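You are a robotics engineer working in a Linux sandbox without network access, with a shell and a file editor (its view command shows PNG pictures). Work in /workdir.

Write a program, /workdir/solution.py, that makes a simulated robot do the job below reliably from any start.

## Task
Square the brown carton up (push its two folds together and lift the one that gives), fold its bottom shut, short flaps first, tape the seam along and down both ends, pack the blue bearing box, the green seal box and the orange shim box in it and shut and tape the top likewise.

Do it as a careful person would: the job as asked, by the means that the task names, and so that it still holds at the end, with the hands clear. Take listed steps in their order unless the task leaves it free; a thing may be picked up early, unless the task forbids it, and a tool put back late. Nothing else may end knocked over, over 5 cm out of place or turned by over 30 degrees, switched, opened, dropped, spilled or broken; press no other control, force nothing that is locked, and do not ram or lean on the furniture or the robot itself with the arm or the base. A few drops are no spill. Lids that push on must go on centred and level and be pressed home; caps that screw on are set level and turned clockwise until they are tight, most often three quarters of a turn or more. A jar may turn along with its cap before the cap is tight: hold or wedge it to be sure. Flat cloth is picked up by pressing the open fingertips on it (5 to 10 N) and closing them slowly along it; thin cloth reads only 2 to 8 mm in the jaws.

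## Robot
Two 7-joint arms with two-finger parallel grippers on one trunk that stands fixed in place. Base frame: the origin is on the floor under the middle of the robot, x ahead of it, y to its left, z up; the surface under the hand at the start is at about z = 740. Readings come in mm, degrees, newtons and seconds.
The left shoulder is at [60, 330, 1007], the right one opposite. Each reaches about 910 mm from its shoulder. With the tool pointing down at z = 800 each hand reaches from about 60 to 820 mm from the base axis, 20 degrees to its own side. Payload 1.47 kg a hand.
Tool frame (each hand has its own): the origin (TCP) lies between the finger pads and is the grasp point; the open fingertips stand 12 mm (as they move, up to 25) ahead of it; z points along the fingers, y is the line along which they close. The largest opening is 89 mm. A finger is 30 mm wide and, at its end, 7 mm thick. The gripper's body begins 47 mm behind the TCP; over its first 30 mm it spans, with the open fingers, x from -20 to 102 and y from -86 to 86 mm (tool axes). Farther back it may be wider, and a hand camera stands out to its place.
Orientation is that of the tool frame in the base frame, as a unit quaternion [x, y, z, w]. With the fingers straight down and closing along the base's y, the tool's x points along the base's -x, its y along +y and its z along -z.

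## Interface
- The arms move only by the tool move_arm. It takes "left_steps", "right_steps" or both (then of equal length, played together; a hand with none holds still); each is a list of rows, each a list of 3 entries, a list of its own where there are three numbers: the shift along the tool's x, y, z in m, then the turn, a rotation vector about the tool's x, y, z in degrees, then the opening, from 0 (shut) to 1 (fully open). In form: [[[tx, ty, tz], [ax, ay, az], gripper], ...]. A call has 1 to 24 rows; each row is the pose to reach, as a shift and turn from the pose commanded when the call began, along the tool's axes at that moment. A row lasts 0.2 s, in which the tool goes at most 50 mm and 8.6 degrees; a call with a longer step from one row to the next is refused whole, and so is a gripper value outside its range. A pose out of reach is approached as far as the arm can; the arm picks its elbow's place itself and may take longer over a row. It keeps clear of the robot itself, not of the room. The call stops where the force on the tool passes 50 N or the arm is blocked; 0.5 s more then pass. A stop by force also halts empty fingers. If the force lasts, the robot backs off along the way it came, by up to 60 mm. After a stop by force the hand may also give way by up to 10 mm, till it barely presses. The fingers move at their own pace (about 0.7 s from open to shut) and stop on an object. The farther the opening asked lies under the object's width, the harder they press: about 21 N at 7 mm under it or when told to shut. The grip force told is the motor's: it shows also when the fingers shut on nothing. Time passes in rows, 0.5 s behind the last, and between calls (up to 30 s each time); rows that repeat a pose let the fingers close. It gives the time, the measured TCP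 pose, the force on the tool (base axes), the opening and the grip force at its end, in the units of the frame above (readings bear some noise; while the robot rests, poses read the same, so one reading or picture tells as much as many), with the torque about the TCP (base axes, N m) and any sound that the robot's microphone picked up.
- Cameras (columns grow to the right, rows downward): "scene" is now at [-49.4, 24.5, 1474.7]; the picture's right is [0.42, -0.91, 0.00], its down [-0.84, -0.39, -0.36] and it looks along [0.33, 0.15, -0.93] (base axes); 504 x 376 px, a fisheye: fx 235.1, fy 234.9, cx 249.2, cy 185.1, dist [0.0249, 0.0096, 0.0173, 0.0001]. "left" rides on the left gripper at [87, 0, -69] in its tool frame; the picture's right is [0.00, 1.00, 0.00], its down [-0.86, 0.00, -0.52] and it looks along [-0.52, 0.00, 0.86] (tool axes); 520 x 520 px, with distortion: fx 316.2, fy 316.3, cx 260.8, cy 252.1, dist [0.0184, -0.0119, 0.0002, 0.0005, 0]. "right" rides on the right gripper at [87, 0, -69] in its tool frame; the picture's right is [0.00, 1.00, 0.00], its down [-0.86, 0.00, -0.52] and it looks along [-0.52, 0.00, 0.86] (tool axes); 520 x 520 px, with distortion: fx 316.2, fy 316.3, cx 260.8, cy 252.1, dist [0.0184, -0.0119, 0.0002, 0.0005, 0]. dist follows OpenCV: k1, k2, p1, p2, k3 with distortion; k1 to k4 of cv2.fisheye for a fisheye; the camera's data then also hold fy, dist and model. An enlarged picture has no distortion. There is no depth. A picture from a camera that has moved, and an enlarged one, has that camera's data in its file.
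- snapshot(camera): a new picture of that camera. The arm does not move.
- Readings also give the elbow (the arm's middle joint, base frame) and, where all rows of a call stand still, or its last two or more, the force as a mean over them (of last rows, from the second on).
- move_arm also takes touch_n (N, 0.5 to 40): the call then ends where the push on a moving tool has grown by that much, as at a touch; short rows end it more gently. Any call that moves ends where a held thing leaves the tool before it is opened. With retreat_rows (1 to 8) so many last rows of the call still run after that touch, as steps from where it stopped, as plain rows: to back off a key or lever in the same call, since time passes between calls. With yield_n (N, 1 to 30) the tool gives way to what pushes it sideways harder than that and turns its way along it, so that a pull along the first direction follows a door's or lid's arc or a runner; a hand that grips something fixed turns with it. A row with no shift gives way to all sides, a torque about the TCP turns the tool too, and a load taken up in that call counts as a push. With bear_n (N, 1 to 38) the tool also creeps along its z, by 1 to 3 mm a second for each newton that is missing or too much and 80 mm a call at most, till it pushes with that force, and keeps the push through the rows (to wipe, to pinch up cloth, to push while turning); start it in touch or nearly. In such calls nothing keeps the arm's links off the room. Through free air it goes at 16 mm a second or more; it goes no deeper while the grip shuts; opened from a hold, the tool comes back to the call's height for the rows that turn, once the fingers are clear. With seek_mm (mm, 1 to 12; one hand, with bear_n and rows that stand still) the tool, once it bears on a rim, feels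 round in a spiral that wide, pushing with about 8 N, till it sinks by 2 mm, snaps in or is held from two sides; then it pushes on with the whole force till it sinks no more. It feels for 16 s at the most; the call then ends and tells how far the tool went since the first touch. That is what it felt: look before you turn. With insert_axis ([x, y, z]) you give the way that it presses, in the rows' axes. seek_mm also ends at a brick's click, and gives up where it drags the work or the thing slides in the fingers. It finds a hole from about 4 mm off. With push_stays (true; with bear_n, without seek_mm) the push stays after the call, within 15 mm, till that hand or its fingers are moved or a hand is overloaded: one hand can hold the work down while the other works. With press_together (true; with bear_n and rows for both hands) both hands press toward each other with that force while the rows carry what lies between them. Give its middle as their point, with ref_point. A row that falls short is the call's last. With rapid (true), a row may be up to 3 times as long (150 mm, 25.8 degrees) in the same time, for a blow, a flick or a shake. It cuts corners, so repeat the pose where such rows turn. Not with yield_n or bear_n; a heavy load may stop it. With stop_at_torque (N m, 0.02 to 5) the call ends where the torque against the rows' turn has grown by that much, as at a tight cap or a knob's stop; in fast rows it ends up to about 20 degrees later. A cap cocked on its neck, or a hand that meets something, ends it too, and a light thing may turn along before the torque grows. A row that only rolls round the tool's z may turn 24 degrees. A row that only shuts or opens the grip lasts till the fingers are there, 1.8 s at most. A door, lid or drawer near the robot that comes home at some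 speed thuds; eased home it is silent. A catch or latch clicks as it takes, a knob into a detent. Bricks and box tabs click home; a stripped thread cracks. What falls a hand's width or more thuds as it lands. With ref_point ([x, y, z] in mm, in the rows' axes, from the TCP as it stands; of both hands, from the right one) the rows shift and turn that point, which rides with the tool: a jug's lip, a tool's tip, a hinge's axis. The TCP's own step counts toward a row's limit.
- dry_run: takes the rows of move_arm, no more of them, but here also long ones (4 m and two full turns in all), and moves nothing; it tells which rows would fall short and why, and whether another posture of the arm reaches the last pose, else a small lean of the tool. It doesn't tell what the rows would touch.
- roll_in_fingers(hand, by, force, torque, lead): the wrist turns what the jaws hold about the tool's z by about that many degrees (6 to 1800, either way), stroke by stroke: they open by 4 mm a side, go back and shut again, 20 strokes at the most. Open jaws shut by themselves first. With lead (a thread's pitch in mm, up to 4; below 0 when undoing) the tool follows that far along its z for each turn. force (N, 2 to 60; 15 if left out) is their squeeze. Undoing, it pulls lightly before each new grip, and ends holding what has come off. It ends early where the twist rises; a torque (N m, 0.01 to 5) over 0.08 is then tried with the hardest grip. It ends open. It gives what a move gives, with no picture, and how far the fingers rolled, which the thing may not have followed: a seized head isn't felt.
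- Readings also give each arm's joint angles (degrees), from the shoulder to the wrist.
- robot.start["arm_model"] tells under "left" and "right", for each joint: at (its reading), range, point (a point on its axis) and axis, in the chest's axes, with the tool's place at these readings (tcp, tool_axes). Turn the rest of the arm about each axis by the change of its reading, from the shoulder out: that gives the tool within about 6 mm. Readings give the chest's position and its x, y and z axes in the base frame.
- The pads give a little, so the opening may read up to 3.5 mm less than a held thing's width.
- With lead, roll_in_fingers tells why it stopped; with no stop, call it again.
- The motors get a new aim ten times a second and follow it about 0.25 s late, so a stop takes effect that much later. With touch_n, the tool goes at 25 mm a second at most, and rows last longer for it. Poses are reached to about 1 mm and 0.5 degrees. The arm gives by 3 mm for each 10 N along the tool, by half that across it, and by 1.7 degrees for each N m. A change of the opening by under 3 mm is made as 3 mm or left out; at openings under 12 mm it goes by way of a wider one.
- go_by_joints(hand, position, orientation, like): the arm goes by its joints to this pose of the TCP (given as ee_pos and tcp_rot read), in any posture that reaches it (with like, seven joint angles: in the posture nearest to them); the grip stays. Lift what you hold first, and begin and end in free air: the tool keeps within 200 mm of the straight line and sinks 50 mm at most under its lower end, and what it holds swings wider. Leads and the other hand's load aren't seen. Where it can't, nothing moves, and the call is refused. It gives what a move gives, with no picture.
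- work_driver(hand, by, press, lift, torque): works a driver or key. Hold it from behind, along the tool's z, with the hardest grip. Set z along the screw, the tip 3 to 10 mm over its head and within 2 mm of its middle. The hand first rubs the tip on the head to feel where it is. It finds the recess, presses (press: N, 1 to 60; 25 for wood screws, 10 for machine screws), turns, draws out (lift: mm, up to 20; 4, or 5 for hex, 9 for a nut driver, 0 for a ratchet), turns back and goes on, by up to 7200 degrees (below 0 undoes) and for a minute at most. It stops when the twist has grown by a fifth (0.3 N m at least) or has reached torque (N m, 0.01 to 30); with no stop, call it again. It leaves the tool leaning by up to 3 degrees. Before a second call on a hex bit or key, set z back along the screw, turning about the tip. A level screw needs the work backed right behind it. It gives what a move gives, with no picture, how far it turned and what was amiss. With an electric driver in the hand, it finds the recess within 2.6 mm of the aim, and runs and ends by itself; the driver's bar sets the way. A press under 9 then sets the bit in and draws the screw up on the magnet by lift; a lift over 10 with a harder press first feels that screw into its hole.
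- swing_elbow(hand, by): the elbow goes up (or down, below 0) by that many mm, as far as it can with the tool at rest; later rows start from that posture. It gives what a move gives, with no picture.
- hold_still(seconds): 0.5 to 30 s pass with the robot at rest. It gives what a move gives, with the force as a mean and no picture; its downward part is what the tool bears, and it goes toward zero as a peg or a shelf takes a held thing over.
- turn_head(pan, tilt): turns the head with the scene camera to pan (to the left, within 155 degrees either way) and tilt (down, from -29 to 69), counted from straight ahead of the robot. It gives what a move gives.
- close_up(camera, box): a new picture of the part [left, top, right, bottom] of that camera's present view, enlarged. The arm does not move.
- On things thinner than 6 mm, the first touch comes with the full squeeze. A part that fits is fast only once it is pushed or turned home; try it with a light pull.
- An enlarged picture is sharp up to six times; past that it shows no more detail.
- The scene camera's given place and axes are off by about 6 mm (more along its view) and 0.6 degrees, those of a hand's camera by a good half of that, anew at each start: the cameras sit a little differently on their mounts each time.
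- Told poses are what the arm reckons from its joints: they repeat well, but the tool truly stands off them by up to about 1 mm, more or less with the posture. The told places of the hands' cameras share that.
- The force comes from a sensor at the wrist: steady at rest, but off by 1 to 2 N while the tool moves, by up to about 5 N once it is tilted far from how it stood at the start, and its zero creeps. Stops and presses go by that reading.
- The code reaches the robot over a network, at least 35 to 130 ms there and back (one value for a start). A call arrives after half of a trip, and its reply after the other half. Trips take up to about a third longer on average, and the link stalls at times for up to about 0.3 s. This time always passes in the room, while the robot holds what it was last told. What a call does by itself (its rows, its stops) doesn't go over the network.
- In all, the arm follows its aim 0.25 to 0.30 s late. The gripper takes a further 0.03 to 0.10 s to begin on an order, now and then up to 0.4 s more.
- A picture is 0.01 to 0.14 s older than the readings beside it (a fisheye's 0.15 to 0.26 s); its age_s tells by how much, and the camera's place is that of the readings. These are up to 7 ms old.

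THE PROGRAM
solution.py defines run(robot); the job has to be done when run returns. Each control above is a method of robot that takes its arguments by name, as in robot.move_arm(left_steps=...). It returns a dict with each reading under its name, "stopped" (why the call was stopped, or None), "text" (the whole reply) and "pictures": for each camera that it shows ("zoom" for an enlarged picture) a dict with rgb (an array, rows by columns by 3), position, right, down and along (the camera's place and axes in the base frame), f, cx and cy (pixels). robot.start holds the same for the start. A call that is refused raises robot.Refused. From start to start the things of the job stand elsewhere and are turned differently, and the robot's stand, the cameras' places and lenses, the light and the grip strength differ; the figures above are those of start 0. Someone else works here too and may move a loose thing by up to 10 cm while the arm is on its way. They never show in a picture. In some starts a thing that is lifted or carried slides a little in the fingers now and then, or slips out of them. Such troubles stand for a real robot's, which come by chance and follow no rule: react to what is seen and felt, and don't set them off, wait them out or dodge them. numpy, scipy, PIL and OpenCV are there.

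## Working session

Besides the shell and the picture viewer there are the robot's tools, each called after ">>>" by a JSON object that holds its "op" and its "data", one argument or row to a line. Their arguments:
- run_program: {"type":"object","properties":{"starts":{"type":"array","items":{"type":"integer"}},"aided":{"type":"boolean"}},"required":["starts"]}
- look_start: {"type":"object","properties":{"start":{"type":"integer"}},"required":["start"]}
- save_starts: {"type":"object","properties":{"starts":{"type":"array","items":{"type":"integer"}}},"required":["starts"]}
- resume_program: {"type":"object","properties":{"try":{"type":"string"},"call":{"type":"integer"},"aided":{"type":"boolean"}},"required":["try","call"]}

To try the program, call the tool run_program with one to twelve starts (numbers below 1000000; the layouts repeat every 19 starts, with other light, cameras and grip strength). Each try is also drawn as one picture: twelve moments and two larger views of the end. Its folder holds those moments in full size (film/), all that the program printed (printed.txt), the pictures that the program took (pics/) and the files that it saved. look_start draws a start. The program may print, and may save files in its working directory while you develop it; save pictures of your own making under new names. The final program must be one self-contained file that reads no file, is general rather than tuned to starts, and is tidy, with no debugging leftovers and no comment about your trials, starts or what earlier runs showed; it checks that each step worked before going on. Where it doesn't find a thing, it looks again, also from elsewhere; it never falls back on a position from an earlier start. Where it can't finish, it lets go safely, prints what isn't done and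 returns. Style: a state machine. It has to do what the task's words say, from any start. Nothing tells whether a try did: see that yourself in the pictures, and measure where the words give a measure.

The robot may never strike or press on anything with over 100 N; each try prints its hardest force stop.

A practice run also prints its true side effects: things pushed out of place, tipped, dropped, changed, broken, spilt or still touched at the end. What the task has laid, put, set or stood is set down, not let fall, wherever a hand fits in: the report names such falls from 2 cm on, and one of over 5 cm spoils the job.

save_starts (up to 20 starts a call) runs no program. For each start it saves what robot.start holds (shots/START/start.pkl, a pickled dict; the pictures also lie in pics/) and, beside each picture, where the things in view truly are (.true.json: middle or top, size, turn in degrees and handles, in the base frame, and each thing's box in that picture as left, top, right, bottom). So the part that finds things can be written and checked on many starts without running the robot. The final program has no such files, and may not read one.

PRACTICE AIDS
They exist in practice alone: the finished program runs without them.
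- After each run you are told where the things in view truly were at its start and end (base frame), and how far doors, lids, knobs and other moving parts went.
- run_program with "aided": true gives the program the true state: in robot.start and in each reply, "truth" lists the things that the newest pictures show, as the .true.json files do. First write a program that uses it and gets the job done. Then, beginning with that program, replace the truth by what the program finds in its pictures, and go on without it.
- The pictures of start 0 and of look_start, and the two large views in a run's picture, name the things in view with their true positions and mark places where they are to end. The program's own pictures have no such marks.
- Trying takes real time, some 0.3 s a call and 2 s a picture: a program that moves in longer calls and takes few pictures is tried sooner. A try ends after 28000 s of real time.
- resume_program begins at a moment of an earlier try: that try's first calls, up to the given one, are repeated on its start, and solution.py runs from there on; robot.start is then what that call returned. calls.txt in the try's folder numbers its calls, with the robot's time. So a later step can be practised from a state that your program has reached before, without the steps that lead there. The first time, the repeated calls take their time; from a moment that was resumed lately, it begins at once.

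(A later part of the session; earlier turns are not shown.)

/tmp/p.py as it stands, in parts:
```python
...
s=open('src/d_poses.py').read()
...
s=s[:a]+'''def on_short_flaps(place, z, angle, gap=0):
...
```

```bash
cd /workdir && cat src/c_sight.py; cat dev/x_slip.py
```

```text
# ---------------------------------------------------------------- the things

# hue, its spread, and the strengths between which a pixel comes to count
COLOURS = {"brown": [(-59, 9, 0.08, 0.26)], "red": [(-8, 14, 0.25, 0.5)],
           "blue": [(125, 22, 0.1, 0.3)], "green": [(-148, 22, 0.1, 0.3)],
           "orange": [(-35, 9, 0.15, 0.3), (-46, 8, 0.5, 0.7)], "amber": [(-42, 6, 0.12, 0.25), (-56, 11, 0.48, 0.65)]}
BOX_SIZES = {"blue": (56, 56, 36), "green": (75, 58, 20), "orange": (70, 48, 24)}
Box = namedtuple("Box", "x y yaw size")

# The carton, in axes with x along its length.  Flat, its printed side lies toward +x.
LENGTH, WIDTH, WALL, FLAP, CARD = 226.0, 156.0, 96.0, 76.0, 3.0
SHORT_HINGE_DROP = 4.0      # the short flaps hinge this much lower than the long ones
FLAT_LENGTH, FLAT_WIDTH = 370.0, WALL + 2 * FLAP
FLAT = [block((-182, 32), (-124, 124), (1, 3)), block((-32, 182), (-124, 124), (5, 9)),
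        block((-182, 182), (-117, 117), (3, 7))]
SLEEVE = [block((-111, 111), (-117, 117), (2, WIDTH - 3)), block((-107, 107), (-124, 124), (1, 3)),
          block((-107, 107), (-124, 124), (WIDTH - 5, WIDTH - 3))]
LYING = [solid + np.outer(solid[:, 2] - WIDTH / 2, (0.1, 0, 0)) for solid in SLEEVE]      # it springs back askew
ON_ITS_SIDE = [np.minimum(solid, (math.inf, WALL / 2 + 5, math.inf)) for solid in SLEEVE]      # its bottom shut

# The tape gun on its side, in axes with x toward its nose.
HUB, HANDLE_Y, HANDLE_WIDTH, HANDLE_HEIGHT, GUN_MIDDLE = (36.5, 9.4), -17.5, 21.4, 34.0, 29.0
HANDLE = block((-152, -23), (HANDLE_Y - HANDLE_WIDTH / 2, HANDLE_Y + HANDLE_WIDTH / 2), (16.5, 41.5))
RED_PARTS = [HANDLE, disc(*HUB, 36.5, [53])]
ROLL, ROLLER = disc(*HUB, 53, (5, 53)), disc(141, -52, 12, (5, 53))
WHOLE_GUN = [HANDLE, ROLL, ROLLER, np.vstack([block([68], [52], (5, 53)), block((148, 150), [-44], (5, 53))])]
# The ways in which it can lie: its roll about the nose, its pitch, and where along the handle it is then gripped.
Rest = namedtuple("Rest", "roll pitch grip")
HUB_UP, HUB_DOWN = Rest(0, 0, -42), Rest(180, 0, -128)
RESTS = [HUB_UP, HUB_DOWN, Rest(-90, 20.5, -85), Rest(-90, -30, -125), Rest(-90, -51, -130), Rest(90, 7, -70)]
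Gun = namedtuple("Gun", "x y yaw rest")
FINGERS = [block((-14, 14.5), (side * 44.6, side * 51), (-8, 11)) for side in (1, -1)]


def standing(hinge, short, long):
    """The carton with its upper hinges at a height and its upper flaps folded in by these angles."""
    z = hinge - TABLE
    solids = [block((-LENGTH / 2, LENGTH / 2), (-WIDTH / 2, WIDTH / 2), (4, z))]
    for side in (1, -1):
        solids.append(np.array([(side * (LENGTH / 2 - r * sin(short) - t), y, z - SHORT_HINGE_DROP + r * cos(short))
                                for r in (0, FLAP) for y in (-73, 73) for t in (0, CARD)]))
        solids.append(np.array([(x, side * (WIDTH / 2 - r * sin(long) - t), z + r * cos(long))
                                for r in (0, FLAP) for x in (-110, 110) for t in (0, CARD)]))
    return solids


def resting(points, rest):
    """Points of the gun's model as it lies in one of its RESTS."""
    R, middle = rotation((0, -1, 0), rest.pitch) @ rotation((1, 0, 0), rest.roll), UP * GUN_MIDDLE
    height = max(GUN_MIDDLE, -((np.vstack(WHOLE_GUN) - middle) @ R.T)[:, 2].min())
    return (points - middle) @ R.T + UP * height


def cuboid(size):
    return block((-size[0] / 2, size[0] / 2), (-size[1] / 2, size[1] / 2), (0, size[2]))


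def on_table(place):
    return place.x, place.y, TABLE, place.yaw


def in_reach(point):
    return 200 < point[0] < 880 and -680 < point[1] < 480


def patches(view, colour, height, least, most):
    """(hull, middle) of each patch of a colour on the table whose area (mm squared) lies within the bounds."""
    found = []
    for hull in blobs(view.mask(colour), max(3, round(7 * view.scale(view.on_level(view.centre, TABLE)[0])))):
        ground = view.on_level(hull, TABLE + height)
        moments = cv2.moments(ground[:, :2].astype(np.float32))
        if least < moments["m00"] < most:
            middle = np.array([moments["m10"], moments["m01"]]) / moments["m00"]
            if in_reach(middle):
                found.append((hull, middle))
    return found


def best_fit(sights, solids, starts, span):
    """(Place, quality) of the best fit from several starting places."""
    rough = max((fit(sights, solids, on_table(start), span, 2) for start in starts), key=lambda result: result[1])
    pose, quality = fit(sights, solids, rough[0], np.array(span) / 2, 5)
    return Place(pose[0], pose[1], wrap(pose[3])), quality


def find_box(view, colour, where, least=0.5):
    """The box of a colour, upright or fallen on a side, at a point for which where(point) holds; or None."""
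    a, b, c = BOX_SIZES[colour]
    best, best_quality = None, least
    for hull, middle in [patch for patch in patches(view, colour, c / 2, 0.3 * a * b, 3.5 * a * b) if where(patch[1])]:
        mask = cv2.fillConvexPoly(np.zeros(view.rgb.shape[:2], np.float32), hull, 1)
        mask = np.maximum(mask, view.mask(colour) * cv2.dilate(mask, np.ones((5, 5))))
        for size, doubt in (((a, b, c), 0.0), ((a, c, b), 0.12), ((b, c, a), 0.12)):
            if best_quality + doubt < 0.85:
                starts = [Place(*middle, yaw) for yaw in range(0, 180, 30)]
                place, quality = best_fit([(view, mask)], [cuboid(size)], starts, (14, 14, 0, 16))
                if quality - doubt > best_quality:
                    best, best_quality = Box(*place, size), quality - doubt
    return best


def find_gun(view, likely=HUB_UP):
    """The tape gun, or None.  Hub up, its red parts tell its place best; else its roll has to tell how it lies."""
    def best(rest, mask, solids, anchor):
        solids, anchor = [resting(solid, rest) for solid in solids], resting(anchor.mean(axis=0), rest)
        starts = [Place(*(middle - rotation(UP, yaw)[:2] @ anchor), yaw)
                  for _, middle in patches(view, "red", anchor[2], 600, 12000)[:3] for yaw in range(0, 360, 12)]
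        starts = [start for start in starts if view.shows(view.project(posed(solids[0].mean(axis=0), on_table(start))))]
        if not starts:
            return 0.0, None
        place, quality = best_fit([(view, mask)], solids, starts, (15, 15, 0, 8))
        return quality, Gun(*place, rest)

    quality, gun = best(HUB_UP, view.mask("red"), RED_PARTS, RED_PARTS[1])
    if quality > 0.6:
        return gun
    whole, view.slack = np.maximum(view.mask("red"), view.mask("amber")), 5
    shown = {HUB_UP: [HANDLE, ROLL], HUB_DOWN: [np.minimum(HANDLE, (-45, 0, 99)), ROLL[ROLL[:, 1] > 22]]}
    fits = [(quality, gun)] + [best(rest, whole, shown.get(rest, WHOLE_GUN), HANDLE) for rest in RESTS]
    quality, gun = max(fits, key=lambda fit: fit[0] + 0.08 * bool(fit[1] and fit[1].rest == likely))
    return gun if quality > 0.4 else None


def find_flat(view):
    """The flat carton, or None.  Its print tells its ends apart."""
    area = FLAT_LENGTH * FLAT_WIDTH
    for _, middle in patches(view, "brown", 5, 0.5 * area, 2 * area)[:1]:
        starts = [Place(*middle, yaw) for yaw in range(0, 180, 15)]
        place, quality = best_fit([(view, view.mask("brown"))], FLAT, starts, (45, 45, 0, 9))
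        if quality > 0.45:
            panel = block(range(20, 160, 3), range(-30, 31, 3), [9])
            ends = [place._replace(yaw=wrap(place.yaw + turn)) for turn in (0, 180)]
            return max(ends, key=lambda end: sample(view.light, view.project(posed(panel, on_table(end)))).std())
    return None


def find_erected(view, shapes, last):
    """The carton in one of these shapes, somewhere near its last place, or None."""
    starts = [Place(last.x + x, last.y + y, last.yaw + turn)
              for x in range(-120, 121, 60) for y in range(-120, 121, 60) for turn in (-50, -25, 0, 25, 50)]
    sights = [(view, view.mask("brown"))]
    place, quality = max((best_fit(sights, solids, starts, (36, 36, 0, 14)) for solids in shapes), key=lambda f: f[1])
    return place if quality > 0.55 else None


def free_depth(view):
    """How far ahead the table's middle is free, up to the white leaflet that stands on it."""
    xs, ys = np.arange(450, 900, 5), np.arange(-260, 161, 5)
    pixels = view.project(block(xs, ys, [TABLE])).reshape(len(xs), len(ys), 2)
    light, plain = sample(view.light, pixels), sample(np.hypot(view.red, view.blue), pixels) < 0.15
    white = plain & (light > np.percentile(light[plain], 35) + 0.22)
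    rows = np.flatnonzero(cv2.erode(white.astype(np.uint8), np.ones((1, 17), np.uint8), borderValue=0).any(axis=1))
    return xs[rows[0]] if len(rows) else xs[-1]


def handle_in_jaws(view, tool):
    """(along x, along z, pitch) of the gun's handle in the tool's axes, by how wide it looks; or None."""
    widths = view.mask("red")[:, 140:380].sum(axis=1)
    rows = np.arange(10, 280, 5)
    if widths[rows].min() < 50:
        return None
    tint = (view.red + view.blue)[330:475, 250:280].mean(axis=1)        # it drops where the handle ends
    end = 334 + np.argmax(np.convolve(tint, [-1] * 4 + [0] + [1] * 4, "valid"))
    camera, down, along = np.array([view.position - tool.p, *view.axes.T[1:]]) @ tool.R
    rays = along + np.outer((np.r_[rows, end] - view.centre[1]) / view.focal[1], down)
    points = camera + rays[:-1] * (view.focal[0] * HANDLE_WIDTH / widths[rows])[:, None]
    slope, z = np.polyfit(points[:, 0], points[:, 2], 1)
    depth = (z + slope * camera[0] - camera[2]) / (rays[-1, 2] - slope * rays[-1, 0])
    return np.array([camera[0] + rays[-1, 0] * depth, z, -math.degrees(math.atan(slope))])


def taped(view, place, top, end):
    """Whether tape, a stronger brown than the card, covers both flaps along half the seam and runs down that end."""
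    tint = view.red - view.blue
    for xs, zs in ((end * np.arange(0, 106, 5), [top]), ([end * LENGTH / 2], top - np.arange(8, 36, 3))):
        strip, card = (sample(tint, view.project(posed(block(xs, ys, zs), (place.x, place.y, 0, place.yaw))))
                       for ys in ((-9, 9), (-55, 55)))
        if np.mean(strip > np.median(card) + 0.15) < 0.9:
            return False
    return True


class Eyes:
    """The three cameras, with what has been learned of how they sit."""

    def __init__(self, body):
        self.body = body
        self.mounts = {}                    # each hand camera's place in its tool's axes
        self.scene_error = np.zeros(3)
        self.wide = None

    def aim_head(self, pan, tilt):
        self.body.call("turn_head", pan=pan, tilt=tilt)
        self.wide = View(self.body.call("snapshot", camera="scene")["pictures"]["scene"])

    def scene(self, x, y):
        """An enlarged picture of the table around a point."""
        size = np.array(self.wide.rgb.shape[1::-1])
        middle = np.clip(self.wide.project(np.array([x, y, TABLE])), 86, size - 86)
        box = [int(value + side * 85) for side in (-1, 1) for value in middle]
        view = View(self.body.call("close_up", camera="scene", box=box)["pictures"]["zoom"], slack=5)
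        view.position -= self.scene_error
        return view

    def hand(self, hand, slack=0.0):
        """A hand camera's picture.  The first clear one of the open fingers tells where that camera sits."""
        view = View(self.body.call("snapshot", camera=hand)["pictures"][hand], slack)
        tool = self.body.measured(hand)
        if hand not in self.mounts and self.body.width(hand) > FULL_OPENING - 1:
            dark = ramp(view.light - np.median(view.light), -0.4, -1.1)
            fingers = [finger @ tool.R.T for finger in FINGERS]
            pose, quality = fit([(view, dark)], fingers, (*tool.p, 0), (9, 9, 9, 0), 7)
            if quality > 0.29:
                self.mounts[hand] = tool.R.T @ (view.position - pose[:3])
        if hand in self.mounts:
            view.position = tool.p + tool.R @ self.mounts[hand]
        return view
import random as _random
_RNG=[]; _DROPS=Counter(); HAZ={'right':0,'left':1/45}
_c3=Body.call
def _c4(s,name,**k):
    if not _RNG: _RNG.append(_random.Random(int(s.robot.start['right_ee_pos'][0]*70+s.robot.start['left_ee_pos'][1]*13)))
    for h in HANDS:
        rows=k.get(h+'_steps'); key=(h,_NOW[1]) if h=='right' else h
        if name=='move_arm' and rows and s.holds[h] and _NOW[0] in('pack',) and _DROPS[key]<(1 if h=='right' else 2) and not ('left_steps' in k and 'right_steps' in k):
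            for i,row in enumerate(rows):
                z=(s.pose[h].p+s.pose[h].R@row[0]*1000)[2]
                if z>(870 if h=='right' else 805) and _RNG[0].random()<HAZ[h]:
                    _DROPS[key]+=1; log('INJECT',h,_NOW[0])
                    _c3(s,name,**{h+'_steps':rows[:i+1]}); o=[[0,0,0],[0,0,0]]
                    r=dict(_c3(s,name,**{h+'_steps':[o+[1 if h=='right' else min(1,row[2]+0.2)]]*8+[o+[row[2]]]*6}))
                    r['stopped']='the held thing left the tool'; return r
    return _c3(s,name,**k)
Body.call=_c4
```

```bash
cd /workdir && sed -n '/242 STATE pack/,/345 STATE/p' runs/059_start70/log.txt | cut -c1-200; ls runs/059_start70; ls runs/059_start70/pics | tail -60 | tr '\n' ' '
```

```text
242 STATE pack top 486.6
243     mo l(488,183,938) F(0,0,0) w89 q(14,-4,-4,128,25,54,86) r(487,-244,937) F(0,0,-1) w89 q(29,-6,-26,130,21,56,81)   
245   see (488,-30,-90) -> pack (492,-35,-89) 0.61 0.49 0.28 C(490,-30,790) -90/90 bB90 fB90 lB89 lW89 rB89
246     mo l(488,183,984) F(0,0,0) w89 q(14,-7,-4,124,23,61,89) r(487,-244,985) F(0,1,0) w89 q(28,-9,-25,125,18,63,86)   
247     mo l(451,-35,998) F(0,0,0) w89 q(30,-1,20,121,-34,44,72) r(429,-399,1151) F(0,0,0) w89 q(37,-23,-35,104,-14,95,3)   
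249     go l(642,221,984) F(0,0,0) w89 q(11,24,0,83,0,74,11)   
250     mo l(640,220,890) F(0,0,0) w89 q(11,27,0,93,0,60,11)   
251   find blue (630,220,0) (56, 56, 36) (631,221,758,0,0)
252     mo l(641,220,829) F(0,0,0) w67 q(11,32,0,97,0,52,11)   
253     mo l(641,220,784) F(0,0,0) w67 q(11,36,0,98,0,46,11)   
254     mo l(641,220,783) F(0,0,0) w56 q(11,36,0,98,0,46,11)   
255     mo l(598,131,965) F(0,0,-2) w56 q(13,20,9,91,-3,69,-24)   
256     mo l(510,-48,965) F(0,0,-3) w56 q(18,25,28,86,-12,71,-94)   
257     mo l(510,-48,872) F(0,0,-3) w56 q(18,30,26,95,-15,58,-92)   
257 INJECT left pack
258     mo l(509,-48,843) F(0,0,-3) w56 q(19,32,25,97,-16,54,-91)   
259     mo l(510,-48,842) F(0,0,0) w48 q(19,33,25,97,-16,54,-91)   
259 TROUBLE what the left hand held has slipped out
260     mo l(510,-48,883) F(0,0,0) w48 q(18,30,27,94,-15,60,-92)   
261     mo l(509,-48,1000) F(0,0,0) w48 q(18,25,28,82,-12,76,-94)   
261 STATE pack top 523.8
262     go l(489,178,938) F(0,0,0) w48 q(8,-4,3,128,25,54,88)   
263     mo l(489,178,938) F(0,0,0) w89 q(8,-4,3,128,25,54,87) r(494,-248,938) F(0,0,0) w89 q(31,-4,-28,128,21,57,80)   
265   see (492,-35,-89) -> pack (492,-35,-89) 0.61 0.49 0.30 C(490,-31,790) -90/90 bB90 fB90 lB89 lW89 rB89
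266     mo l(489,178,985) F(0,0,0) w89 q(8,-7,3,124,23,61,90) r(493,-248,985) F(0,0,-1) w89 q(30,-8,-27,123,18,64,84)   
267     mo l(452,-35,1000) F(0,0,0) w89 q(24,-2,26,121,-34,44,71) r(430,-400,1149) F(0,0,0) w89 q(37,-23,-36,104,-13,95,2)   
268   find blue (518,-41,40) (56, 56, 36) (519,-41,764,-141,3)
269     go l(440,250,1120) F(0,0,0) w89 q(11,-16,1,109,0,88,12)   
270   find blue None  (519,-41,764,-141,3)
271   find blue None  (519,-41,764,-141,3)
272   find blue None  (519,-41,764,-141,3)
273   find blue None  (519,-41,764,-141,3)
274     go l(539,280,1080) F(0,0,0) w89 q(8,-21,-1,131,-6,40,11)   
275   find blue None  (519,-41,764,-141,3)
276     go l(440,250,1120) F(0,0,0) w89 q(10,-17,1,109,0,88,12)   
277     mo l(540,40,1079) F(0,0,0) w89 q(16,-3,21,111,-23,48,48)   
278   find blue None  (519,-41,764,-141,3)
279     go l(440,251,1120) F(0,0,0) w89 q(12,-17,0,109,0,88,12)   
280     mo r(540,-200,1080) F(0,0,0) w89 q(39,-18,-19,127,-24,43,34)   
281   find blue None  (519,-41,764,-141,3)
282     mo r(430,-401,1150) F(0,0,0) w89 q(36,-23,-35,104,-13,94,2)   
283     mo r(540,-450,1080) F(0,0,0) w89 q(35,-27,-45,128,-20,42,0)   
284   find blue None  (519,-41,764,-141,3)
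285     mo r(430,-400,1150) F(0,0,0) w89 q(37,-23,-35,104,-14,94,3)   
286     mo l(549,229,983) F(0,0,0) w89 q(12,5,0,108,0,67,11)   
287     mo l(550,230,890) F(0,0,1) w89 q(11,11,0,117,0,52,12)   
288   find green (531,230,0) (75, 58, 20) (532,230,750,-1,0)
289     mo l(550,230,812) F(0,0,0) w69 q(11,18,0,121,0,40,11)   
290     mo l(550,230,768) F(0,0,0) w69 q(11,24,0,122,0,34,12)   
291     mo l(550,230,768) F(0,0,0) w57 q(11,24,0,122,0,34,12)   
292     mo l(487,5,966) F(0,0,0) w57 q(24,13,15,101,-4,66,-10)   
293     mo l(487,5,866) F(0,0,0) w57 q(24,20,14,110,-6,52,-9)   
294     mo l(487,4,775) F(0,0,1) w57 q(26,29,12,113,-10,39,-6)  stopped in row 20 (left hand): the force on the tool changed by as muc 
295     mo l(487,5,775) F(0,0,0) w65 q(26,29,12,113,-10,39,-6)   
296     mo l(486,6,985) F(0,0,1) w65 q(23,12,15,99,-4,69,-10)   
296 STATE pack top 583.2
297     go l(490,178,938) F(0,0,1) w65 q(11,-4,0,128,25,53,87)   
298     mo l(490,177,938) F(0,0,0) w89 q(11,-4,0,128,25,53,88) r(494,-249,938) F(0,0,0) w89 q(31,-4,-28,128,22,57,80)   
300   see (492,-35,-89) -> pack (492,-35,-90) 0.62 0.50 0.29 C(490,-31,790) -90/90 bB90 fB90 lB89 lW89 rB89
301     mo l(490,178,985) F(-1,0,0) w89 q(10,-7,0,124,23,61,90) r(493,-248,985) F(0,0,0) w89 q(30,-8,-27,123,18,64,84)   
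302     mo l(452,-35,1001) F(0,0,0) w89 q(27,-1,23,121,-33,45,70) r(430,-399,1150) F(0,0,0) w89 q(38,-23,-36,104,-13,95,2)   
303   find blue (518,-41,40) (56, 56, 36) (520,-41,764,-141,3)
303   find green (472,19,131) (75, 58, 20) (475,19,757,-50,0)
304     go l(579,321,985) F(0,0,0) w89 q(0,9,2,103,0,68,1)   
305     mo l(578,320,890) F(0,0,0) w89 q(0,14,2,113,0,53,1)   
306   find orange (560,320,0) (70, 48, 24) (561,320,752,0,0)
307     mo l(578,320,818) F(0,0,1) w59 q(0,21,1,116,-1,43,2)   
308     mo l(578,320,773) F(0,0,0) w59 q(0,26,1,117,-1,37,2)   
309     mo l(578,320,773) F(0,0,0) w48 q(0,26,1,117,-1,37,2)   
309 INJECT left pack
310     mo l(508,32,965) F(0,0,0) w48 q(22,14,13,100,-4,66,68)   
311     mo l(508,32,965) F(0,0,0) w40 q(22,14,13,101,-3,66,69)   thud
311 TROUBLE what the left hand held has slipped out
312     mo l(508,32,1006) F(0,0,0) w40 q(22,12,13,96,-3,72,68)   
312 STATE pack top 614.7
313     mo l(491,178,938) F(0,0,0) w89 q(9,-3,2,128,25,54,87) r(494,-249,938) F(0,0,0) w89 q(31,-4,-29,128,21,57,80)   
315   see (492,-35,-90) -> pack (490,-33,-91) 0.60 0.49 0.29 C(490,-31,790) -90/90 bB90 fB90 lB89 lW89 rB89
316     mo l(491,178,985) F(0,0,0) w89 q(9,-6,2,123,23,61,90) r(493,-250,985) F(0,0,-1) w89 q(30,-8,-28,124,18,64,84)   
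317     mo l(449,-34,1000) F(0,0,0) w89 q(25,-2,25,122,-32,44,70) r(429,-400,1151) F(0,0,-1) w89 q(38,-24,-36,104,-14,95,3)   
318   find blue (518,-41,40) (56, 56, 36) (520,-41,764,-141,3)
318   find green (472,13,133) (75, 58, 20) (475,14,757,-49,0)
318   find orange (500,42,20) (70, 48, 24) (504,42,775,21,24)
319     go l(440,250,1120) F(0,0,0) w89 q(12,-17,0,109,0,88,12)   
320   find orange None  (504,42,775,21,24)
321   find orange None  (504,42,775,21,24)
322   find orange None  (504,42,775,21,24)
323   find orange None  (504,42,775,21,24)
324     go l(540,280,1080) F(0,0,0) w89 q(7,-21,0,132,-5,39,10)   
325   find orange None  (504,42,775,21,24)
326     mo l(440,250,1121) F(0,0,0) w89 q(9,-16,3,109,0,88,12)   
327     mo l(540,39,1079) F(0,0,0) w89 q(14,-3,22,111,-22,48,48)   
328   find orange None  (504,42,775,21,24)
329     go l(440,250,1120) F(0,0,0) w89 q(11,-17,1,109,0,87,12)   
330     mo r(540,-199,1079) F(0,0,0) w89 q(40,-19,-20,127,-24,43,34)   
331   find orange None  (504,42,775,21,24)
332     mo r(430,-400,1151) F(0,0,0) w89 q(37,-23,-35,104,-13,94,2)   
333     mo r(540,-450,1079) F(0,0,0) w89 q(37,-28,-46,128,-20,42,0)   
334   find orange None  (504,42,775,21,24)
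335     mo r(430,-400,1150) F(0,0,-1) w89 q(38,-23,-36,104,-14,95,3)   
335 STATE fold_short top 642.9
336     mo l(491,180,937) F(0,0,0) w89 q(7,-2,4,127,25,55,86) r(486,-245,939) F(0,0,0) w89 q(31,-6,-28,130,21,56,82)   
338   see (490,-33,-91) -> pack (492,-35,-90) 0.62 0.50 0.30 C(490,-31,790) -90/90 bB90 fB90 lB89 lW89 rB89
339     mo l(491,178,938) F(0,0,0) w89 q(7,-3,5,128,25,54,87) r(494,-248,938) F(0,0,0) w89 q(31,-4,-29,128,22,57,80)   
340     mo l(491,120,915) F(0,0,0) w27 q(10,1,7,128,33,47,86) r(493,-191,915) F(0,0,0) w26 q(32,-1,-25,130,31,52,78)   
341     mo l(492,39,879) F(1,2,3) w26 q(19,11,11,122,20,40,106) r(492,-109,880) F(0,0,4) w26 q(39,6,-17,127,26,44,92)   
342   moved orange shim box (505,42,775) (518,47,772) 9.0 18
342     mo l(492,30,841) F(0,0,4) w27 q(25,17,8,118,6,40,118) r(492,-102,835) F(0,3,2) w26 q(48,14,-22,125,17,40,103)  stopped in row 13 (left hand): the force on the tool changed by as muc 
344     mo l(492,46,883) F(0,0,0) w27 q(18,10,11,123,21,40,104) r(492,-116,883) F(0,0,-1) w26 q(43,6,-22,128,26,44,92)   
345     mo l(492,46,953) F(0,0,0) w27 q(18,4,10,118,19,51,107) r(492,-116,953) F(0,0,0) w26 q(43,-1,-22,122,19,54,99)   
345 STATE fold_long top 687.0
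calls.txt
film
film.png
log.txt
pics
printed.txt
solution.py
state0.pkl
state101.pkl
state112.pkl
state122.pkl
state13.pkl
state135.pkl
state139.pkl
state142.pkl
state154.pkl
state191.pkl
state203.pkl
state206.pkl
state219.pkl
state22.pkl
state229.pkl
state24.pkl
state242.pkl
state261.pkl
state296.pkl
state312.pkl
state335.pkl
state345.pkl
state36.pkl
state366.pkl
state385.pkl
state404.pkl
state423.pkl
state442.pkl
state461.pkl
state48.pkl
state480.pkl
state499.pkl
state519.pkl
state538.pkl
state557.pkl
state576.pkl
state596.pkl
state60.pkl
state618.pkl
state630.pkl
state633.pkl
state72.pkl
state76.pkl
state89.pkl
540_left.json 540_left.png 541_right.json 541_right.png 550_left.json 550_left.png 551_right.json 551_right.png 561_left.json 561_left.png 562_right.json 562_right.png 570_left.json 570_left.png 571_right.json 571_right.png 582_left.json 582_left.png 583_right.json 583_right.png 591_left.json 591_left.png 592_right.json 592_right.png 602_left.json 602_left.png 603_right.json 603_right.png 611_left.json 611_left.png 612_right.json 612_right.png 622_left.json 622_left.png 623_right.json 623_right.png 631_left.json 631_left.png 632_right.json 632_right.png 642_left.json 642_left.png 643_right.json 643_right.png 651_left.json 651_left.png 652_right.json 652_right.png 663_left.json 663_left.png 664_right.json 664_right.png 672_left.json 672_left.png 673_right.json 673_right.png 689_right.json 689_right.png 699_right.json 699_right.png 
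```

```bash
cd /workdir && cat src/a_base.py; cat dev/wrap.py; cat dev/build.py
```

```text
"""Erect the carton, tape its bottom, pack three boxes in it and tape its top.

Lengths are in mm, angles in degrees, forces in N, all in the base frame unless said otherwise.
"""
import math
from collections import Counter, namedtuple
from contextlib import suppress

import cv2
import numpy as np
from scipy.spatial.transform import Rotation

UP = np.array([0.0, 0.0, 1.0])
TABLE = 740.0
HANDS = ("left", "right")
SHOULDERS = {"left": (60, 330, 1007), "right": (60, -330, 1007)}
FULL_OPENING = 88.9

Pose = namedtuple("Pose", "p R grip")     # TCP, tool axes as columns, opening from 0 to 1
Place = namedtuple("Place", "x y yaw")    # of a thing on the table


class Trouble(Exception):
    """A step did not work; it may be tried again."""


class NotSeen(Trouble):
    """A search did not find a thing."""


class Redirect(Exception):
    """The carton is seen at another stage of the job; the argument is the state that goes on from there."""


# ---------------------------------------------------------------- geometry

def sin(angle):
    return math.sin(math.radians(angle))


def cos(angle):
    return math.cos(math.radians(angle))


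def wrap(angle, period=360):
    return (angle + period / 2) % period - period / 2


def unit(v):
    return np.asarray(v, float) / np.linalg.norm(v)


def heading(yaw):
    return np.array([cos(yaw), sin(yaw), 0.0])


def at(place, z):
    return np.array([place.x, place.y, z], float)


def apart(a, b):
    return math.hypot(a[0] - b[0], a[1] - b[1])


def near(a, b, mm, degrees):
    return apart(a, b) < mm and abs(wrap(a.yaw - b.yaw)) < degrees


def between(a, b, f):
    return Place(a.x + (b.x - a.x) * f, a.y + (b.y - a.y) * f, a.yaw + wrap(b.yaw - a.yaw) * f)


def rotation(axis, angle):
    return Rotation.from_rotvec(unit(axis) * angle, degrees=True).as_matrix()


def turn_between(first, second):
    """Rotation vector from one orientation to another, in the first one's axes."""
    return Rotation.from_matrix(first.T @ second).as_rotvec(degrees=True)


def axes(z, x):
    """Tool axes with the fingers along z and the camera toward x."""
    z = unit(z)
    x = unit(x - z * (x @ z))
    return np.column_stack([x, np.cross(z, x), z])


def leaning(toward, angle):
    """Tool axes with the fingers pointing down and by `angle` toward a level direction, the camera behind."""
    return axes(toward * sin(angle) - UP * cos(angle), -toward)


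def raised(pose, by):
    return pose._replace(p=pose.p + UP * by)


def backed(pose, by):
    return pose._replace(p=pose.p - pose.R[:, 2] * by)


def tip_reach(grip):
    """How far the fingertips stand ahead of the TCP; they swing on links of 55 mm."""
    return math.sqrt(55 ** 2 - (grip * FULL_OPENING / 2 - 8.2) ** 2) - 30.1


def tips_at(point, R, grip):
    return Pose(point - R[:, 2] * tip_reach(grip), R, grip)


def edge_at(point, R, grip):
    """The pose with the fingertips' leading edge (away from the camera) at a point."""
    return tips_at(point + R[:, 0] * 15, R, grip)


def tips_on(point, normal, R, grip, gap=0.0):
    """The pose whose fingertips just touch a plane (or stand `gap` off it), their middle over a point."""
    reach = 13.5 * abs(normal @ R[:, 0]) + (grip * FULL_OPENING / 2 + 5) * abs(normal @ R[:, 1])
    return tips_at(point + normal * (gap + reach), R, grip)


def subdivide(starts, paths, step, turn):
    """Cuts paths that are played together into rows of at most `step` mm and `turn` degrees."""
    rows = [[] for _ in paths]
    for i in range(max(len(path) for path in paths)):
        goals = [path[min(i, len(path) - 1)] for path in paths]
        turns = [turn_between(a.R, b.R) for a, b in zip(starts, goals)]
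        count = math.ceil(max(1, max(np.linalg.norm(b.p - a.p) for a, b in zip(starts, goals)) / step,
                              max(np.linalg.norm(t) for t in turns) / turn))
        for out, a, b, t in zip(rows, starts, goals, turns):
            for f in np.linspace(0, 1, count + 1)[1:]:
                R = a.R @ Rotation.from_rotvec(t * f, degrees=True).as_matrix()
                out.append(Pose(a.p + (b.p - a.p) * f, R, b.grip))
        starts = goals
    return rows


# ---------------------------------------------------------------- arm model

class Arm:
    """Kinematics of one arm, to foresee its posture along a path."""

    ELBOW_LIMIT = 403.0     # nothing keeps the left elbow off the wall beside it, so it stays within this y
    PLAIN = np.array([0.0, -17, 0, 105, 0, 88, 0])      # the hand high before its shoulder, pointing down

    def __init__(self, start, hand):
        model = start["arm_model"][hand]
        chest, origin = np.array(start["chest axes"], float).T, np.array(start["chest position"], float)
        self.side = 1 if hand == "left" else -1
        self.zero = np.array(model["at"], float)
        self.low, self.high = np.array(model["range"], float).T
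        self.points = np.array(model["point"], float) @ chest.T + origin
        self.axes = np.array([unit(a) for a in model["axis"]]) @ chest.T
        self.tcp = chest @ np.array(model["tcp"], float) + origin
        self.tool = Rotation.from_matrix(chest @ np.array(model["tool_axes"], float).T).as_matrix()

    def forward(self, q):
        """TCP, tool axes, and each joint's point and axis."""
        turns = Rotation.from_rotvec(self.axes * np.radians(q - self.zero)[:, None]).as_matrix()
        R, t, points, spins = np.eye(3), np.zeros(3), np.zeros((7, 3)), np.zeros((7, 3))
        for i in range(7):
            points[i], spins[i] = R @ self.points[i] + t, R @ self.axes[i]
            R = R @ turns[i]
            t = points[i] - R @ self.points[i]
        return R @ self.tcp + t, R @ self.tool, points, spins

    def solve(self, pose, q, rounds=12, elbow_y=None):
        """Joint angles for a pose by the least joint motion, as the arm does it, or None."""
        for _ in range(rounds):
            p, R, points, spins = self.forward(q)
            error = np.r_[(pose.p - p) / 200, Rotation.from_matrix(pose.R @ R.T).as_rotvec()]
            J = np.vstack([np.cross(spins, p - points).T / 200, spins.T])
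            if elbow_y is not None:
                error = np.r_[error, (elbow_y - points[3, 1]) / 400]
                J = np.vstack([J, np.r_[np.cross(spins[:3], points[3] - points[:3])[:, 1] / 400, np.zeros(4)]])
            if np.abs(error).max() < 3e-3:
                return q
            change = J.T @ np.linalg.solve(J @ J.T + 1e-3 * np.eye(len(J)), error)
            q = np.clip(q + np.degrees(change * min(1, 0.4 / np.abs(change).max())), self.low, self.high)
        return None

    def elbow_out(self, q):
        _, _, points, spins = self.forward(q)
        return points[3, 1] + 65 * spins[3, 1]

    def strain(self, q, elbow_limit):
        """Zero for a posture that is short of a stretch and clear of the joints' ends, the wall and the table."""
        margin = np.minimum(q - self.low, self.high - q).min()
        wall = max(0, self.elbow_out(q) - elbow_limit) if self.side > 0 else 0
        return 4 * (max(0, 7 - margin) + max(0, 46 - q[3]) + wall) + max(0, 1030 - self.forward(q)[2][3, 2])

    def sag(self, q, goal, start):
        """How far the tool hangs too low on a way by the joints; the leaflet stands tall at the table's back."""
        p, first = self.forward(q)[0], self.forward(start)[0]
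        floor = 1040 if p[0] > max(goal.p[0], first[0], 620) + 20 else min(goal.p[2], first[2], 980) - 15
        return max(0, floor - p[2])

    def foresee(self, q, path):
        """The worst strain along a path of poses, from the joint angles q on."""
        limit = max(self.ELBOW_LIMIT, self.elbow_out(q) + 0.5)
        worst = 0.0
        for pose in subdivide([Pose(*self.forward(q)[:2], 0)], [path], 30, 7)[0]:
            q = self.solve(pose, q)
            if q is None:
                return math.inf
            worst = max(worst, self.strain(q, limit))
        return worst

    def best_posture(self, now, path):
        """(strain, joint angles) of the elbow-up posture at path[0] that suits the way there and the rest best."""
        shoulder = self.points[0]
        wrist = path[0].p - path[0].R[:, 2] * 200 - shoulder
        bearing = -self.side * math.degrees(math.atan2(wrist[1], wrist[0]))
        limit = max(self.ELBOW_LIMIT, self.elbow_out(now) + 0.5)
        best = (math.inf, math.inf, None)
        for roll in (-110, 0, 110):
            plain = self.solve(path[0], np.array([bearing, 10, 0, 100, 0, 70, roll], float), 40)
            if plain is None or plain[5] < 0:
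                continue
            elbow = self.forward(plain)[2][3, 1]
            for inward in (0, 30, 60, 100, -40):
                q = self.solve(path[0], plain, 40, elbow - self.side * inward)
                if q is None:
                    continue
                way = [now + (q - now) * f for f in np.linspace(0.1, 1, 10)]
                strain = max(self.strain(part, limit) + self.sag(part, path[0], now) for part in way)
                strain = max(strain, self.strain(q, self.ELBOW_LIMIT))
                cost = 0.03 * abs(q[2]) + 0.01 * abs(q[6] - now[6])
                if strain + cost < best[0]:
                    strain = max(strain, self.foresee(q, path))
                    if strain + cost < best[0]:
                        best = (strain + cost, strain, q)
        return best[1:]


# ---------------------------------------------------------------- motion

class Body:
    """The robot's controls, in terms of poses in the base frame."""

    def __init__(self, robot):
        self.robot = robot
        self.reply = robot.start
        self.arms = {hand: Arm(robot.start, hand) for hand in HANDS}
        self.pose = {hand: self.measured(hand)._replace(grip=self.width(hand) / FULL_OPENING) for hand in HANDS}
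        self.holds = dict.fromkeys(HANDS, False)
        self.heard = ""

    def call(self, name, **arguments):
        try:
            reply = getattr(self.robot, name)(**arguments)
        except self.robot.Refused as refusal:
            raise Trouble(f"{name} was refused: {refusal}") from None
        if "left_ee_pos" in reply:
            self.reply = reply
        self.heard += str(reply.get("heard") or "")
        return reply

    def measured(self, hand):
        return Pose(np.array(self.reply[hand + "_ee_pos"], float),
                    Rotation.from_quat(self.reply[hand + "_tcp_rot"]).as_matrix(), None)

    def joints(self, hand):
        return np.array(self.reply[hand + "_joint angles"], float)

    def force(self, hand):
        return np.array(self.reply[hand + "_wrist_force"], float)

    def width(self, hand):
        return min(FULL_OPENING, self.reply[hand + "_width"])

    def settle(self, *hands):
        """Takes the measured pose as the commanded one."""
        for hand in hands:
            self.pose[hand] = self.measured(hand)._replace(grip=self.pose[hand].grip)

    def move(self, step=45, turn=8, dwell=0, touch=None, **paths):
        """Plays lists of poses (left=..., right=...) together; True if it ended at a touch of `touch` N."""
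        hands = list(paths)
        rows = subdivide([self.pose[hand] for hand in hands], list(paths.values()), step, turn)
        rows = {hand: poses + poses[-1:] * dwell for hand, poses in zip(hands, rows)}
        while rows[hands[0]]:
            left = len(rows[hands[0]])
            count = math.ceil(left / math.ceil(left / 24))
            arguments = {} if touch is None else {"touch_n": touch}
            for hand in hands:
                base = self.pose[hand]
                arguments[hand + "_steps"] = [
                    [(base.R.T @ (row.p - base.p) / 1000).tolist(), turn_between(base.R, row.R).tolist(),
                     float(row.grip)] for row in rows[hand][:count]]
            reply = self.call("move_arm", **arguments)
            for hand in hands:
                self.pose[hand] = rows[hand][count - 1]
            why = reply["stopped"]
            if why or "out of reach" in reply["text"]:
                self.settle(*hands)
                if not why:
                    raise Trouble("a pose was out of reach")
                if touch is not None and "as was asked" in why:
                    return True
                if "left the tool" not in why:
                    raise Trouble(why)
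                self.check_holds()
                for idle in set(HANDS) - set(hands):
                    self.renew_push(idle)
                count = max(1, min(range(count), key=lambda i: sum(self.off(hand, rows[hand][i]) for hand in hands)))
            rows = {hand: poses[count:] for hand, poses in rows.items()}
        self.check_holds()
        return False

    def renew_push(self, hand):
        """A stop leaves both hands where they are measured, and so takes a resting hand's push away."""
        aim = self.pose[hand]
        self.settle(hand)
        if np.linalg.norm(aim.p - self.pose[hand].p) > 1.5:
            self.move(**{hand: [aim]}, dwell=1)

    def both(self, pairs, **options):
        return self.move(left=[pair[0] for pair in pairs], right=[pair[1] for pair in pairs], **options)

    def approach(self, **paths):
        """Moves through air that ought to be free, slowly enough to stop at a touch."""
        if self.move(**paths, step=15, touch=8):
            raise Trouble("a hand met something on its way")

    def approach_both(self, pairs):
        self.approach(left=[pair[0] for pair in pairs], right=[pair[1] for pair in pairs])

    def off(self, hand, pose):
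        now = self.pose[hand]
        return np.linalg.norm(pose.p - now.p) + 3 * np.linalg.norm(turn_between(now.R, pose.R))

    def check_holds(self):
        for hand in HANDS:
            if self.holds[hand] and self.width(hand) < self.holds[hand] - 5:
                self.holds[hand] = False
                raise Trouble(f"what the {hand} hand held has slipped out")

    def set_grip(self, hand, grip):
        self.move(**{hand: [self.pose[hand]._replace(grip=grip)]}, dwell=3)

    def go_by_joints(self, hand, posture, pose=None, splits=2):
        """Goes to a posture, or to a pose in about that posture.  A way that is refused is tried in halves."""
        p, R = (pose or self.arms[hand].forward(posture))[:2]
        try:
            reply = self.call("go_by_joints", hand=hand, position=p.tolist(), like=posture.tolist(),
                              orientation=Rotation.from_matrix(R).as_quat().tolist())
        except Trouble:
            if not splits:
                raise
            self.go_by_joints(hand, (self.joints(hand) + posture) / 2, None, splits - 1)
            return self.go_by_joints(hand, posture, pose, splits - 1)
        self.settle(hand)
        if reply["stopped"]:
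            raise Trouble(reply["stopped"])
        self.check_holds()

    def swivel(self, hand, posture):
        """Brings the elbow round to where it is in a posture, with the tool at rest."""
        if abs(self.joints(hand)[2] - posture[2]) > 12:
            self.go_by_joints(hand, posture, self.pose[hand])

    def unwind(self, hand):
        """Gets out of any posture: the arm goes up first, then the wrist turns the fingers down."""
        self.go_by_joints(hand, np.r_[Arm.PLAIN[:4], self.joints(hand)[4:]])
        self.go_by_joints(hand, Arm.PLAIN)

    def plan(self, hand, path):
        """(strain, posture to take first or None) for following a path of poses."""
        arm, now = self.arms[hand], self.joints(hand)
        direct = arm.foresee(now, path)
        swung_out = not -50 < now[2] < (20 if hand == "left" else 50)
        awkward = now[5] < 0 or swung_out or arm.strain(now, Arm.ELBOW_LIMIT) > 0
        if direct > 0 or awkward or np.linalg.norm(turn_between(self.pose[hand].R, path[0].R)) > 120:
            strain, posture = arm.best_posture(now, path)
            if strain <= direct + 5:
                return strain, posture
        return direct, None

    def prepare(self, **paths):
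        """Takes each hand through free air to its path's first pose, in a posture that can follow the rest."""
        for hand, path in paths.items():
            strain, posture = self.plan(hand, path)
            if strain > 40 and np.abs(self.joints(hand) - Arm.PLAIN).max() > 10:
                self.unwind(hand)
                strain, posture = self.plan(hand, path)
            if strain > 40:
                raise Trouble(f"the {hand} arm has no posture for the way")
            if posture is not None:
                self.go_by_joints(hand, posture, path[0])
        far = {hand: path[:1] for hand, path in paths.items()
               if self.off(hand, path[0]) > 3 or abs(path[0].grip - self.pose[hand].grip) > 0.01}
        if far:
            self.move(**far, dwell=1)
            self.settle(*far)

    def prepare_both(self, pairs):
        self.prepare(left=[pair[0] for pair in pairs], right=[pair[1] for pair in pairs])


# ================= development wrapper
import pickle as _pk, traceback as _tb
_LOG=open('log.txt','w',buffering=1); _T={}; _N=[0]
def log(*a): print(_N[0],*a,file=_LOG)
def _r(v): return '('+','.join('%d'%round(x) for x in v)+')'
_call=Body.call
def _call2(s,name,**k):
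    try: r=_call(s,name,**k)
    finally: _N[0]+=1
    for t in r.get('truth',[]):
        o=_T.get(t['name']); _T[t['name']]=t
        if o and not any(s.holds.values()) and t['name'].split()[-1] in('box','gun','leaflet') and np.linalg.norm(np.subtract(o['centre'],t['centre']))>8: log('  moved',t['name'],_r(o['centre']),_r(t['centre']),t['yaw'],t['tilt'])
    if name in('move_arm','go_by_joints','swing_elbow'):
        hs=[h for h in HANDS if h+'_steps' in k or k.get('hand')==h]
        w=s.arms['left'].elbow_out(s.joints('left'))
        log('   ',name[:2],*[h[0]+_r(s.measured(h).p)+' F'+_r(s.force(h))+' w%.0f'%s.width(h)+' q'+_r(s.joints(h)) for h in hs],'WALL%d'%w if w>406 else '',(r['stopped'] or '')[:70],r.get('heard') or '',*[l.strip()[:110] for l in r['text'].split('\n') if 'out of reach' in l or 'would meet' in l])
    return r
Body.call=_call2
def _truth():
    c=_T.get('brown carton'); b=_T.get('brown carton back wall'); o=''
    if c and b: o='C'+_r((np.array(c['centre'])+b['centre'])/2)+' %d/%d'%(c['yaw'],c['tilt'])
    return o+' '+' '.join(n.split()[2][0]+n.split()[3][0].upper()+'%d'%t['now'] for n,t in sorted(_T.items()) if 'now' in t and abs(t['now'])>1.5 and n.split()[2:4] not in(['back','wall'],['right','wall']))
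_bf=best_fit; _last=[]
def best_fit(*a):
    _last.append(_bf(*a)); return _last[-1]
_ofe=Job.match_carton
def _ofe2(s,stages,place):
    _last.clear(); r=_ofe(s,stages,place); log('  see',_r(place),'->',r[0] and r[0].state,r[1] and _r(r[1]),*['%.2f'%l[1] for l in _last],_truth()); return r
Job.match_carton=_ofe2
_tp=taped
def taped(*a):
    r=_tp(*a); log('  taped',r); return r
def _wrapfind(f,name):
    def g(view,*a,**k):
        r=f(view,*a,**k); t=next((t for n,t in _T.items() if n.startswith(name or a[0])),None)
        log('  find',name or a[0],r and _r(r[:3]),r and tuple(r[3])[:3] or '',t and _r([*t['centre'],t['yaw'],t['tilt']])); return r
    return g
find_box=_wrapfind(find_box,None); find_gun=_wrapfind(find_gun,'red tape')
_hij=handle_in_jaws
def handle_in_jaws(*a):
    r=_hij(*a); log('  jaws',None if r is None else r.round(1)); return r
_KEEP=lambda j:{k:v for k,v in vars(j).items() if k not in('body','eyes','views','roller')}
def _plain(v): return tuple(map(_plain,v)) if isinstance(v,tuple) else {a:_plain(b) for a,b in v.items()} if isinstance(v,dict) else v
_NOW=[None,None]
class _Spy:
    def __init__(s,job): s.job=job
    def __getattr__(s,name):
        f=getattr(s.job,name)
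        if not callable(f) or name=='let_go': return f
        def g():
            j=s.job; _NOW[:]=name,j.side; log('STATE',name,j.side,j.body.reply.get('clock'))
            st={k:_plain(v) for k,v in _KEEP(j).items() if k!='way_back'}
            _pk.dump((name,st,j.eyes.mounts,j.eyes.scene_error),open('state%d.pkl'%_N[0],'wb'))
            if name==STOP[0] and j.side==STOP[1]: return 'done'
            try: return f()
            except Trouble as e: log('TROUBLE',e); raise
        return g
STOP=(None,None); RESUME=None
#SETTINGS
def run(robot):
    state='survey'
    if RESUME: robot.start['arm_model']=MODEL['arm_model']
    job=Job(robot)
    if RESUME:
        state,st,job.eyes.mounts,job.eyes.scene_error=_pk.loads(RESUME)
        for k,v in st.items(): setattr(job,k,({a:Box(*b) for a,b in v.items()} if isinstance(v,dict) else {}) if k in('boxes','packed') else Gun(*v[:3],Rest(*v[3]) if v[3:] else HUB_UP) if k in('gun','gun_home') and v else Place(*v) if isinstance(v,tuple) and len(v)==3 else v)
        job.eyes.aim_head(0,50)
    finish(_Spy(job),state); log('END',job.body.reply.get('clock'),job.eyes.mounts.keys())
"""build.py [final] [resume=run:call] [stop=state:side]"""
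import sys,glob,py_compile
s=''.join(open(f).read() for f in sorted(glob.glob('/workdir/src/[a-e]_*.py')))
A=dict((a.split('=')+[''])[:2] for a in sys.argv[1:])
if 'final' not in A:
    x=''
    if 'resume' in A:
        r,c=A['resume'].split(':'); d=glob.glob(f'/workdir/runs/{r}*')[0]
        x+=open('/workdir/dev/model.py').read()+'\nRESUME=%r; _N[0]=%s\n'%(open(f'{d}/state{c}.pkl','rb').read(),A.get('n',c))
    if 'stop' in A: x+='STOP=%r\n'%(tuple(A['stop'].split(':')),)
    if 'extra' in A: x+=open(A['extra']).read()
    s+=open('/workdir/dev/wrap.py').read().replace('#SETTINGS',x)
open('/workdir/solution.py','w').write(s); py_compile.compile('/workdir/solution.py',doraise=True)
```

```bash
cd /workdir && python3 dev/build.py final && ls runs/059_start70/pics | awk -F_ '$1>=295 && $1<=400' | grep png | tr '\n' ' '; sed -n '/242 STATE pack/,$p' runs/059_start61/log.txt | grep -vE "^[0-9]+ +(mo|go) " | cut -c1-170 | head -60
```

```text
307_left.png 308_right.png 311_left.png 313_zoom.png 314_zoom.png 315_zoom.png 316_zoom.png 318_left.png 321_left.png 324_right.png 327_right.png 331_left.png 344_left.png 345_right.png 348_left.png 351_left.png 359_left.png 360_right.png 364_left.png 366_zoom.png 367_zoom.png 368_zoom.png 369_zoom.png 371_left.png 374_left.png 377_right.png 380_right.png 383_left.png 384_right.png 394_left.png 395_right.png 
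```

```bash
cd /workdir && python3 -c "
from PIL import Image
a=[Image.open('runs/059_start70/pics/%s.png'%n).convert('RGB') for n in ('364_left','394_left','395_right')]
w=Image.new('RGB',(1560,520))
for i,x in enumerate(a): w.paste(x,(520*i,0))
w.save('/tmp/t.png')"; ls runs/059_start61; grep -E "TROUBLE|STATE|INJECT|find" runs/059_start61/log.txt | sed -n '/set_on_bottom/,$p' | cut -c1-150 | head -50
```

```text
calls.txt
film
film.png
log.txt
pics
printed.txt
solution.py
state0.pkl
state100.pkl
state103.pkl
state115.pkl
state13.pkl
state147.pkl
state155.pkl
state158.pkl
state171.pkl
state180.pkl
state192.pkl
state206.pkl
state22.pkl
state222.pkl
state235.pkl
state24.pkl
state248.pkl
state261.pkl
state274.pkl
state287.pkl
state297.pkl
state301.pkl
state35.pkl
state38.pkl
state50.pkl
state62.pkl
state73.pkl
state83.pkl
state96.pkl
180 STATE set_on_bottom top 376.4
192 STATE pack top 398.8
201   find blue (386,245,65) (56, 56, 36) (386,246,758,-25,0)
205 TROUBLE what the left hand held has slipped out
206 STATE pack top 421.5
213   find blue None  (478,94,758,-91,0)
215   find blue (481,100,6) (56, 56, 36) (478,94,758,-91,0)
218   find blue (479,95,-1) (56, 56, 36) (478,94,758,-91,0)
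220 TROUBLE a finger touched down beside the blue box
222 STATE pack top 447.1
231   find blue (479,95,-2) (56, 56, 36) (478,94,758,-91,0)
233 TROUBLE a finger touched down beside the blue box
235 STATE pack top 464.8
244   find blue (479,95,-1) (56, 56, 36) (478,94,758,-91,0)
246 TROUBLE a finger touched down beside the blue box
248 STATE pack top 482.3
257   find blue (479,95,-1) (56, 56, 36) (478,94,758,-91,0)
259 TROUBLE a finger touched down beside the blue box
261 STATE pack top 499.9
270   find blue (479,95,-1) (56, 56, 36) (478,94,758,-91,0)
272 TROUBLE a finger touched down beside the blue box
274 STATE pack top 517.4
283   find blue (479,95,-1) (56, 56, 36) (478,94,758,-91,0)
285 TROUBLE a finger touched down beside the blue box
287 STATE return_gun top 535.3
290   find red tape (588,-483,60) (0, 0, -42) (589,-483,769,60,0)
297 STATE return_gun top 556.7
301   find red tape (539,-339,6) (0, 0, -42) (541,-340,769,6,0)
301 STATE hands_clear top 559.9
```

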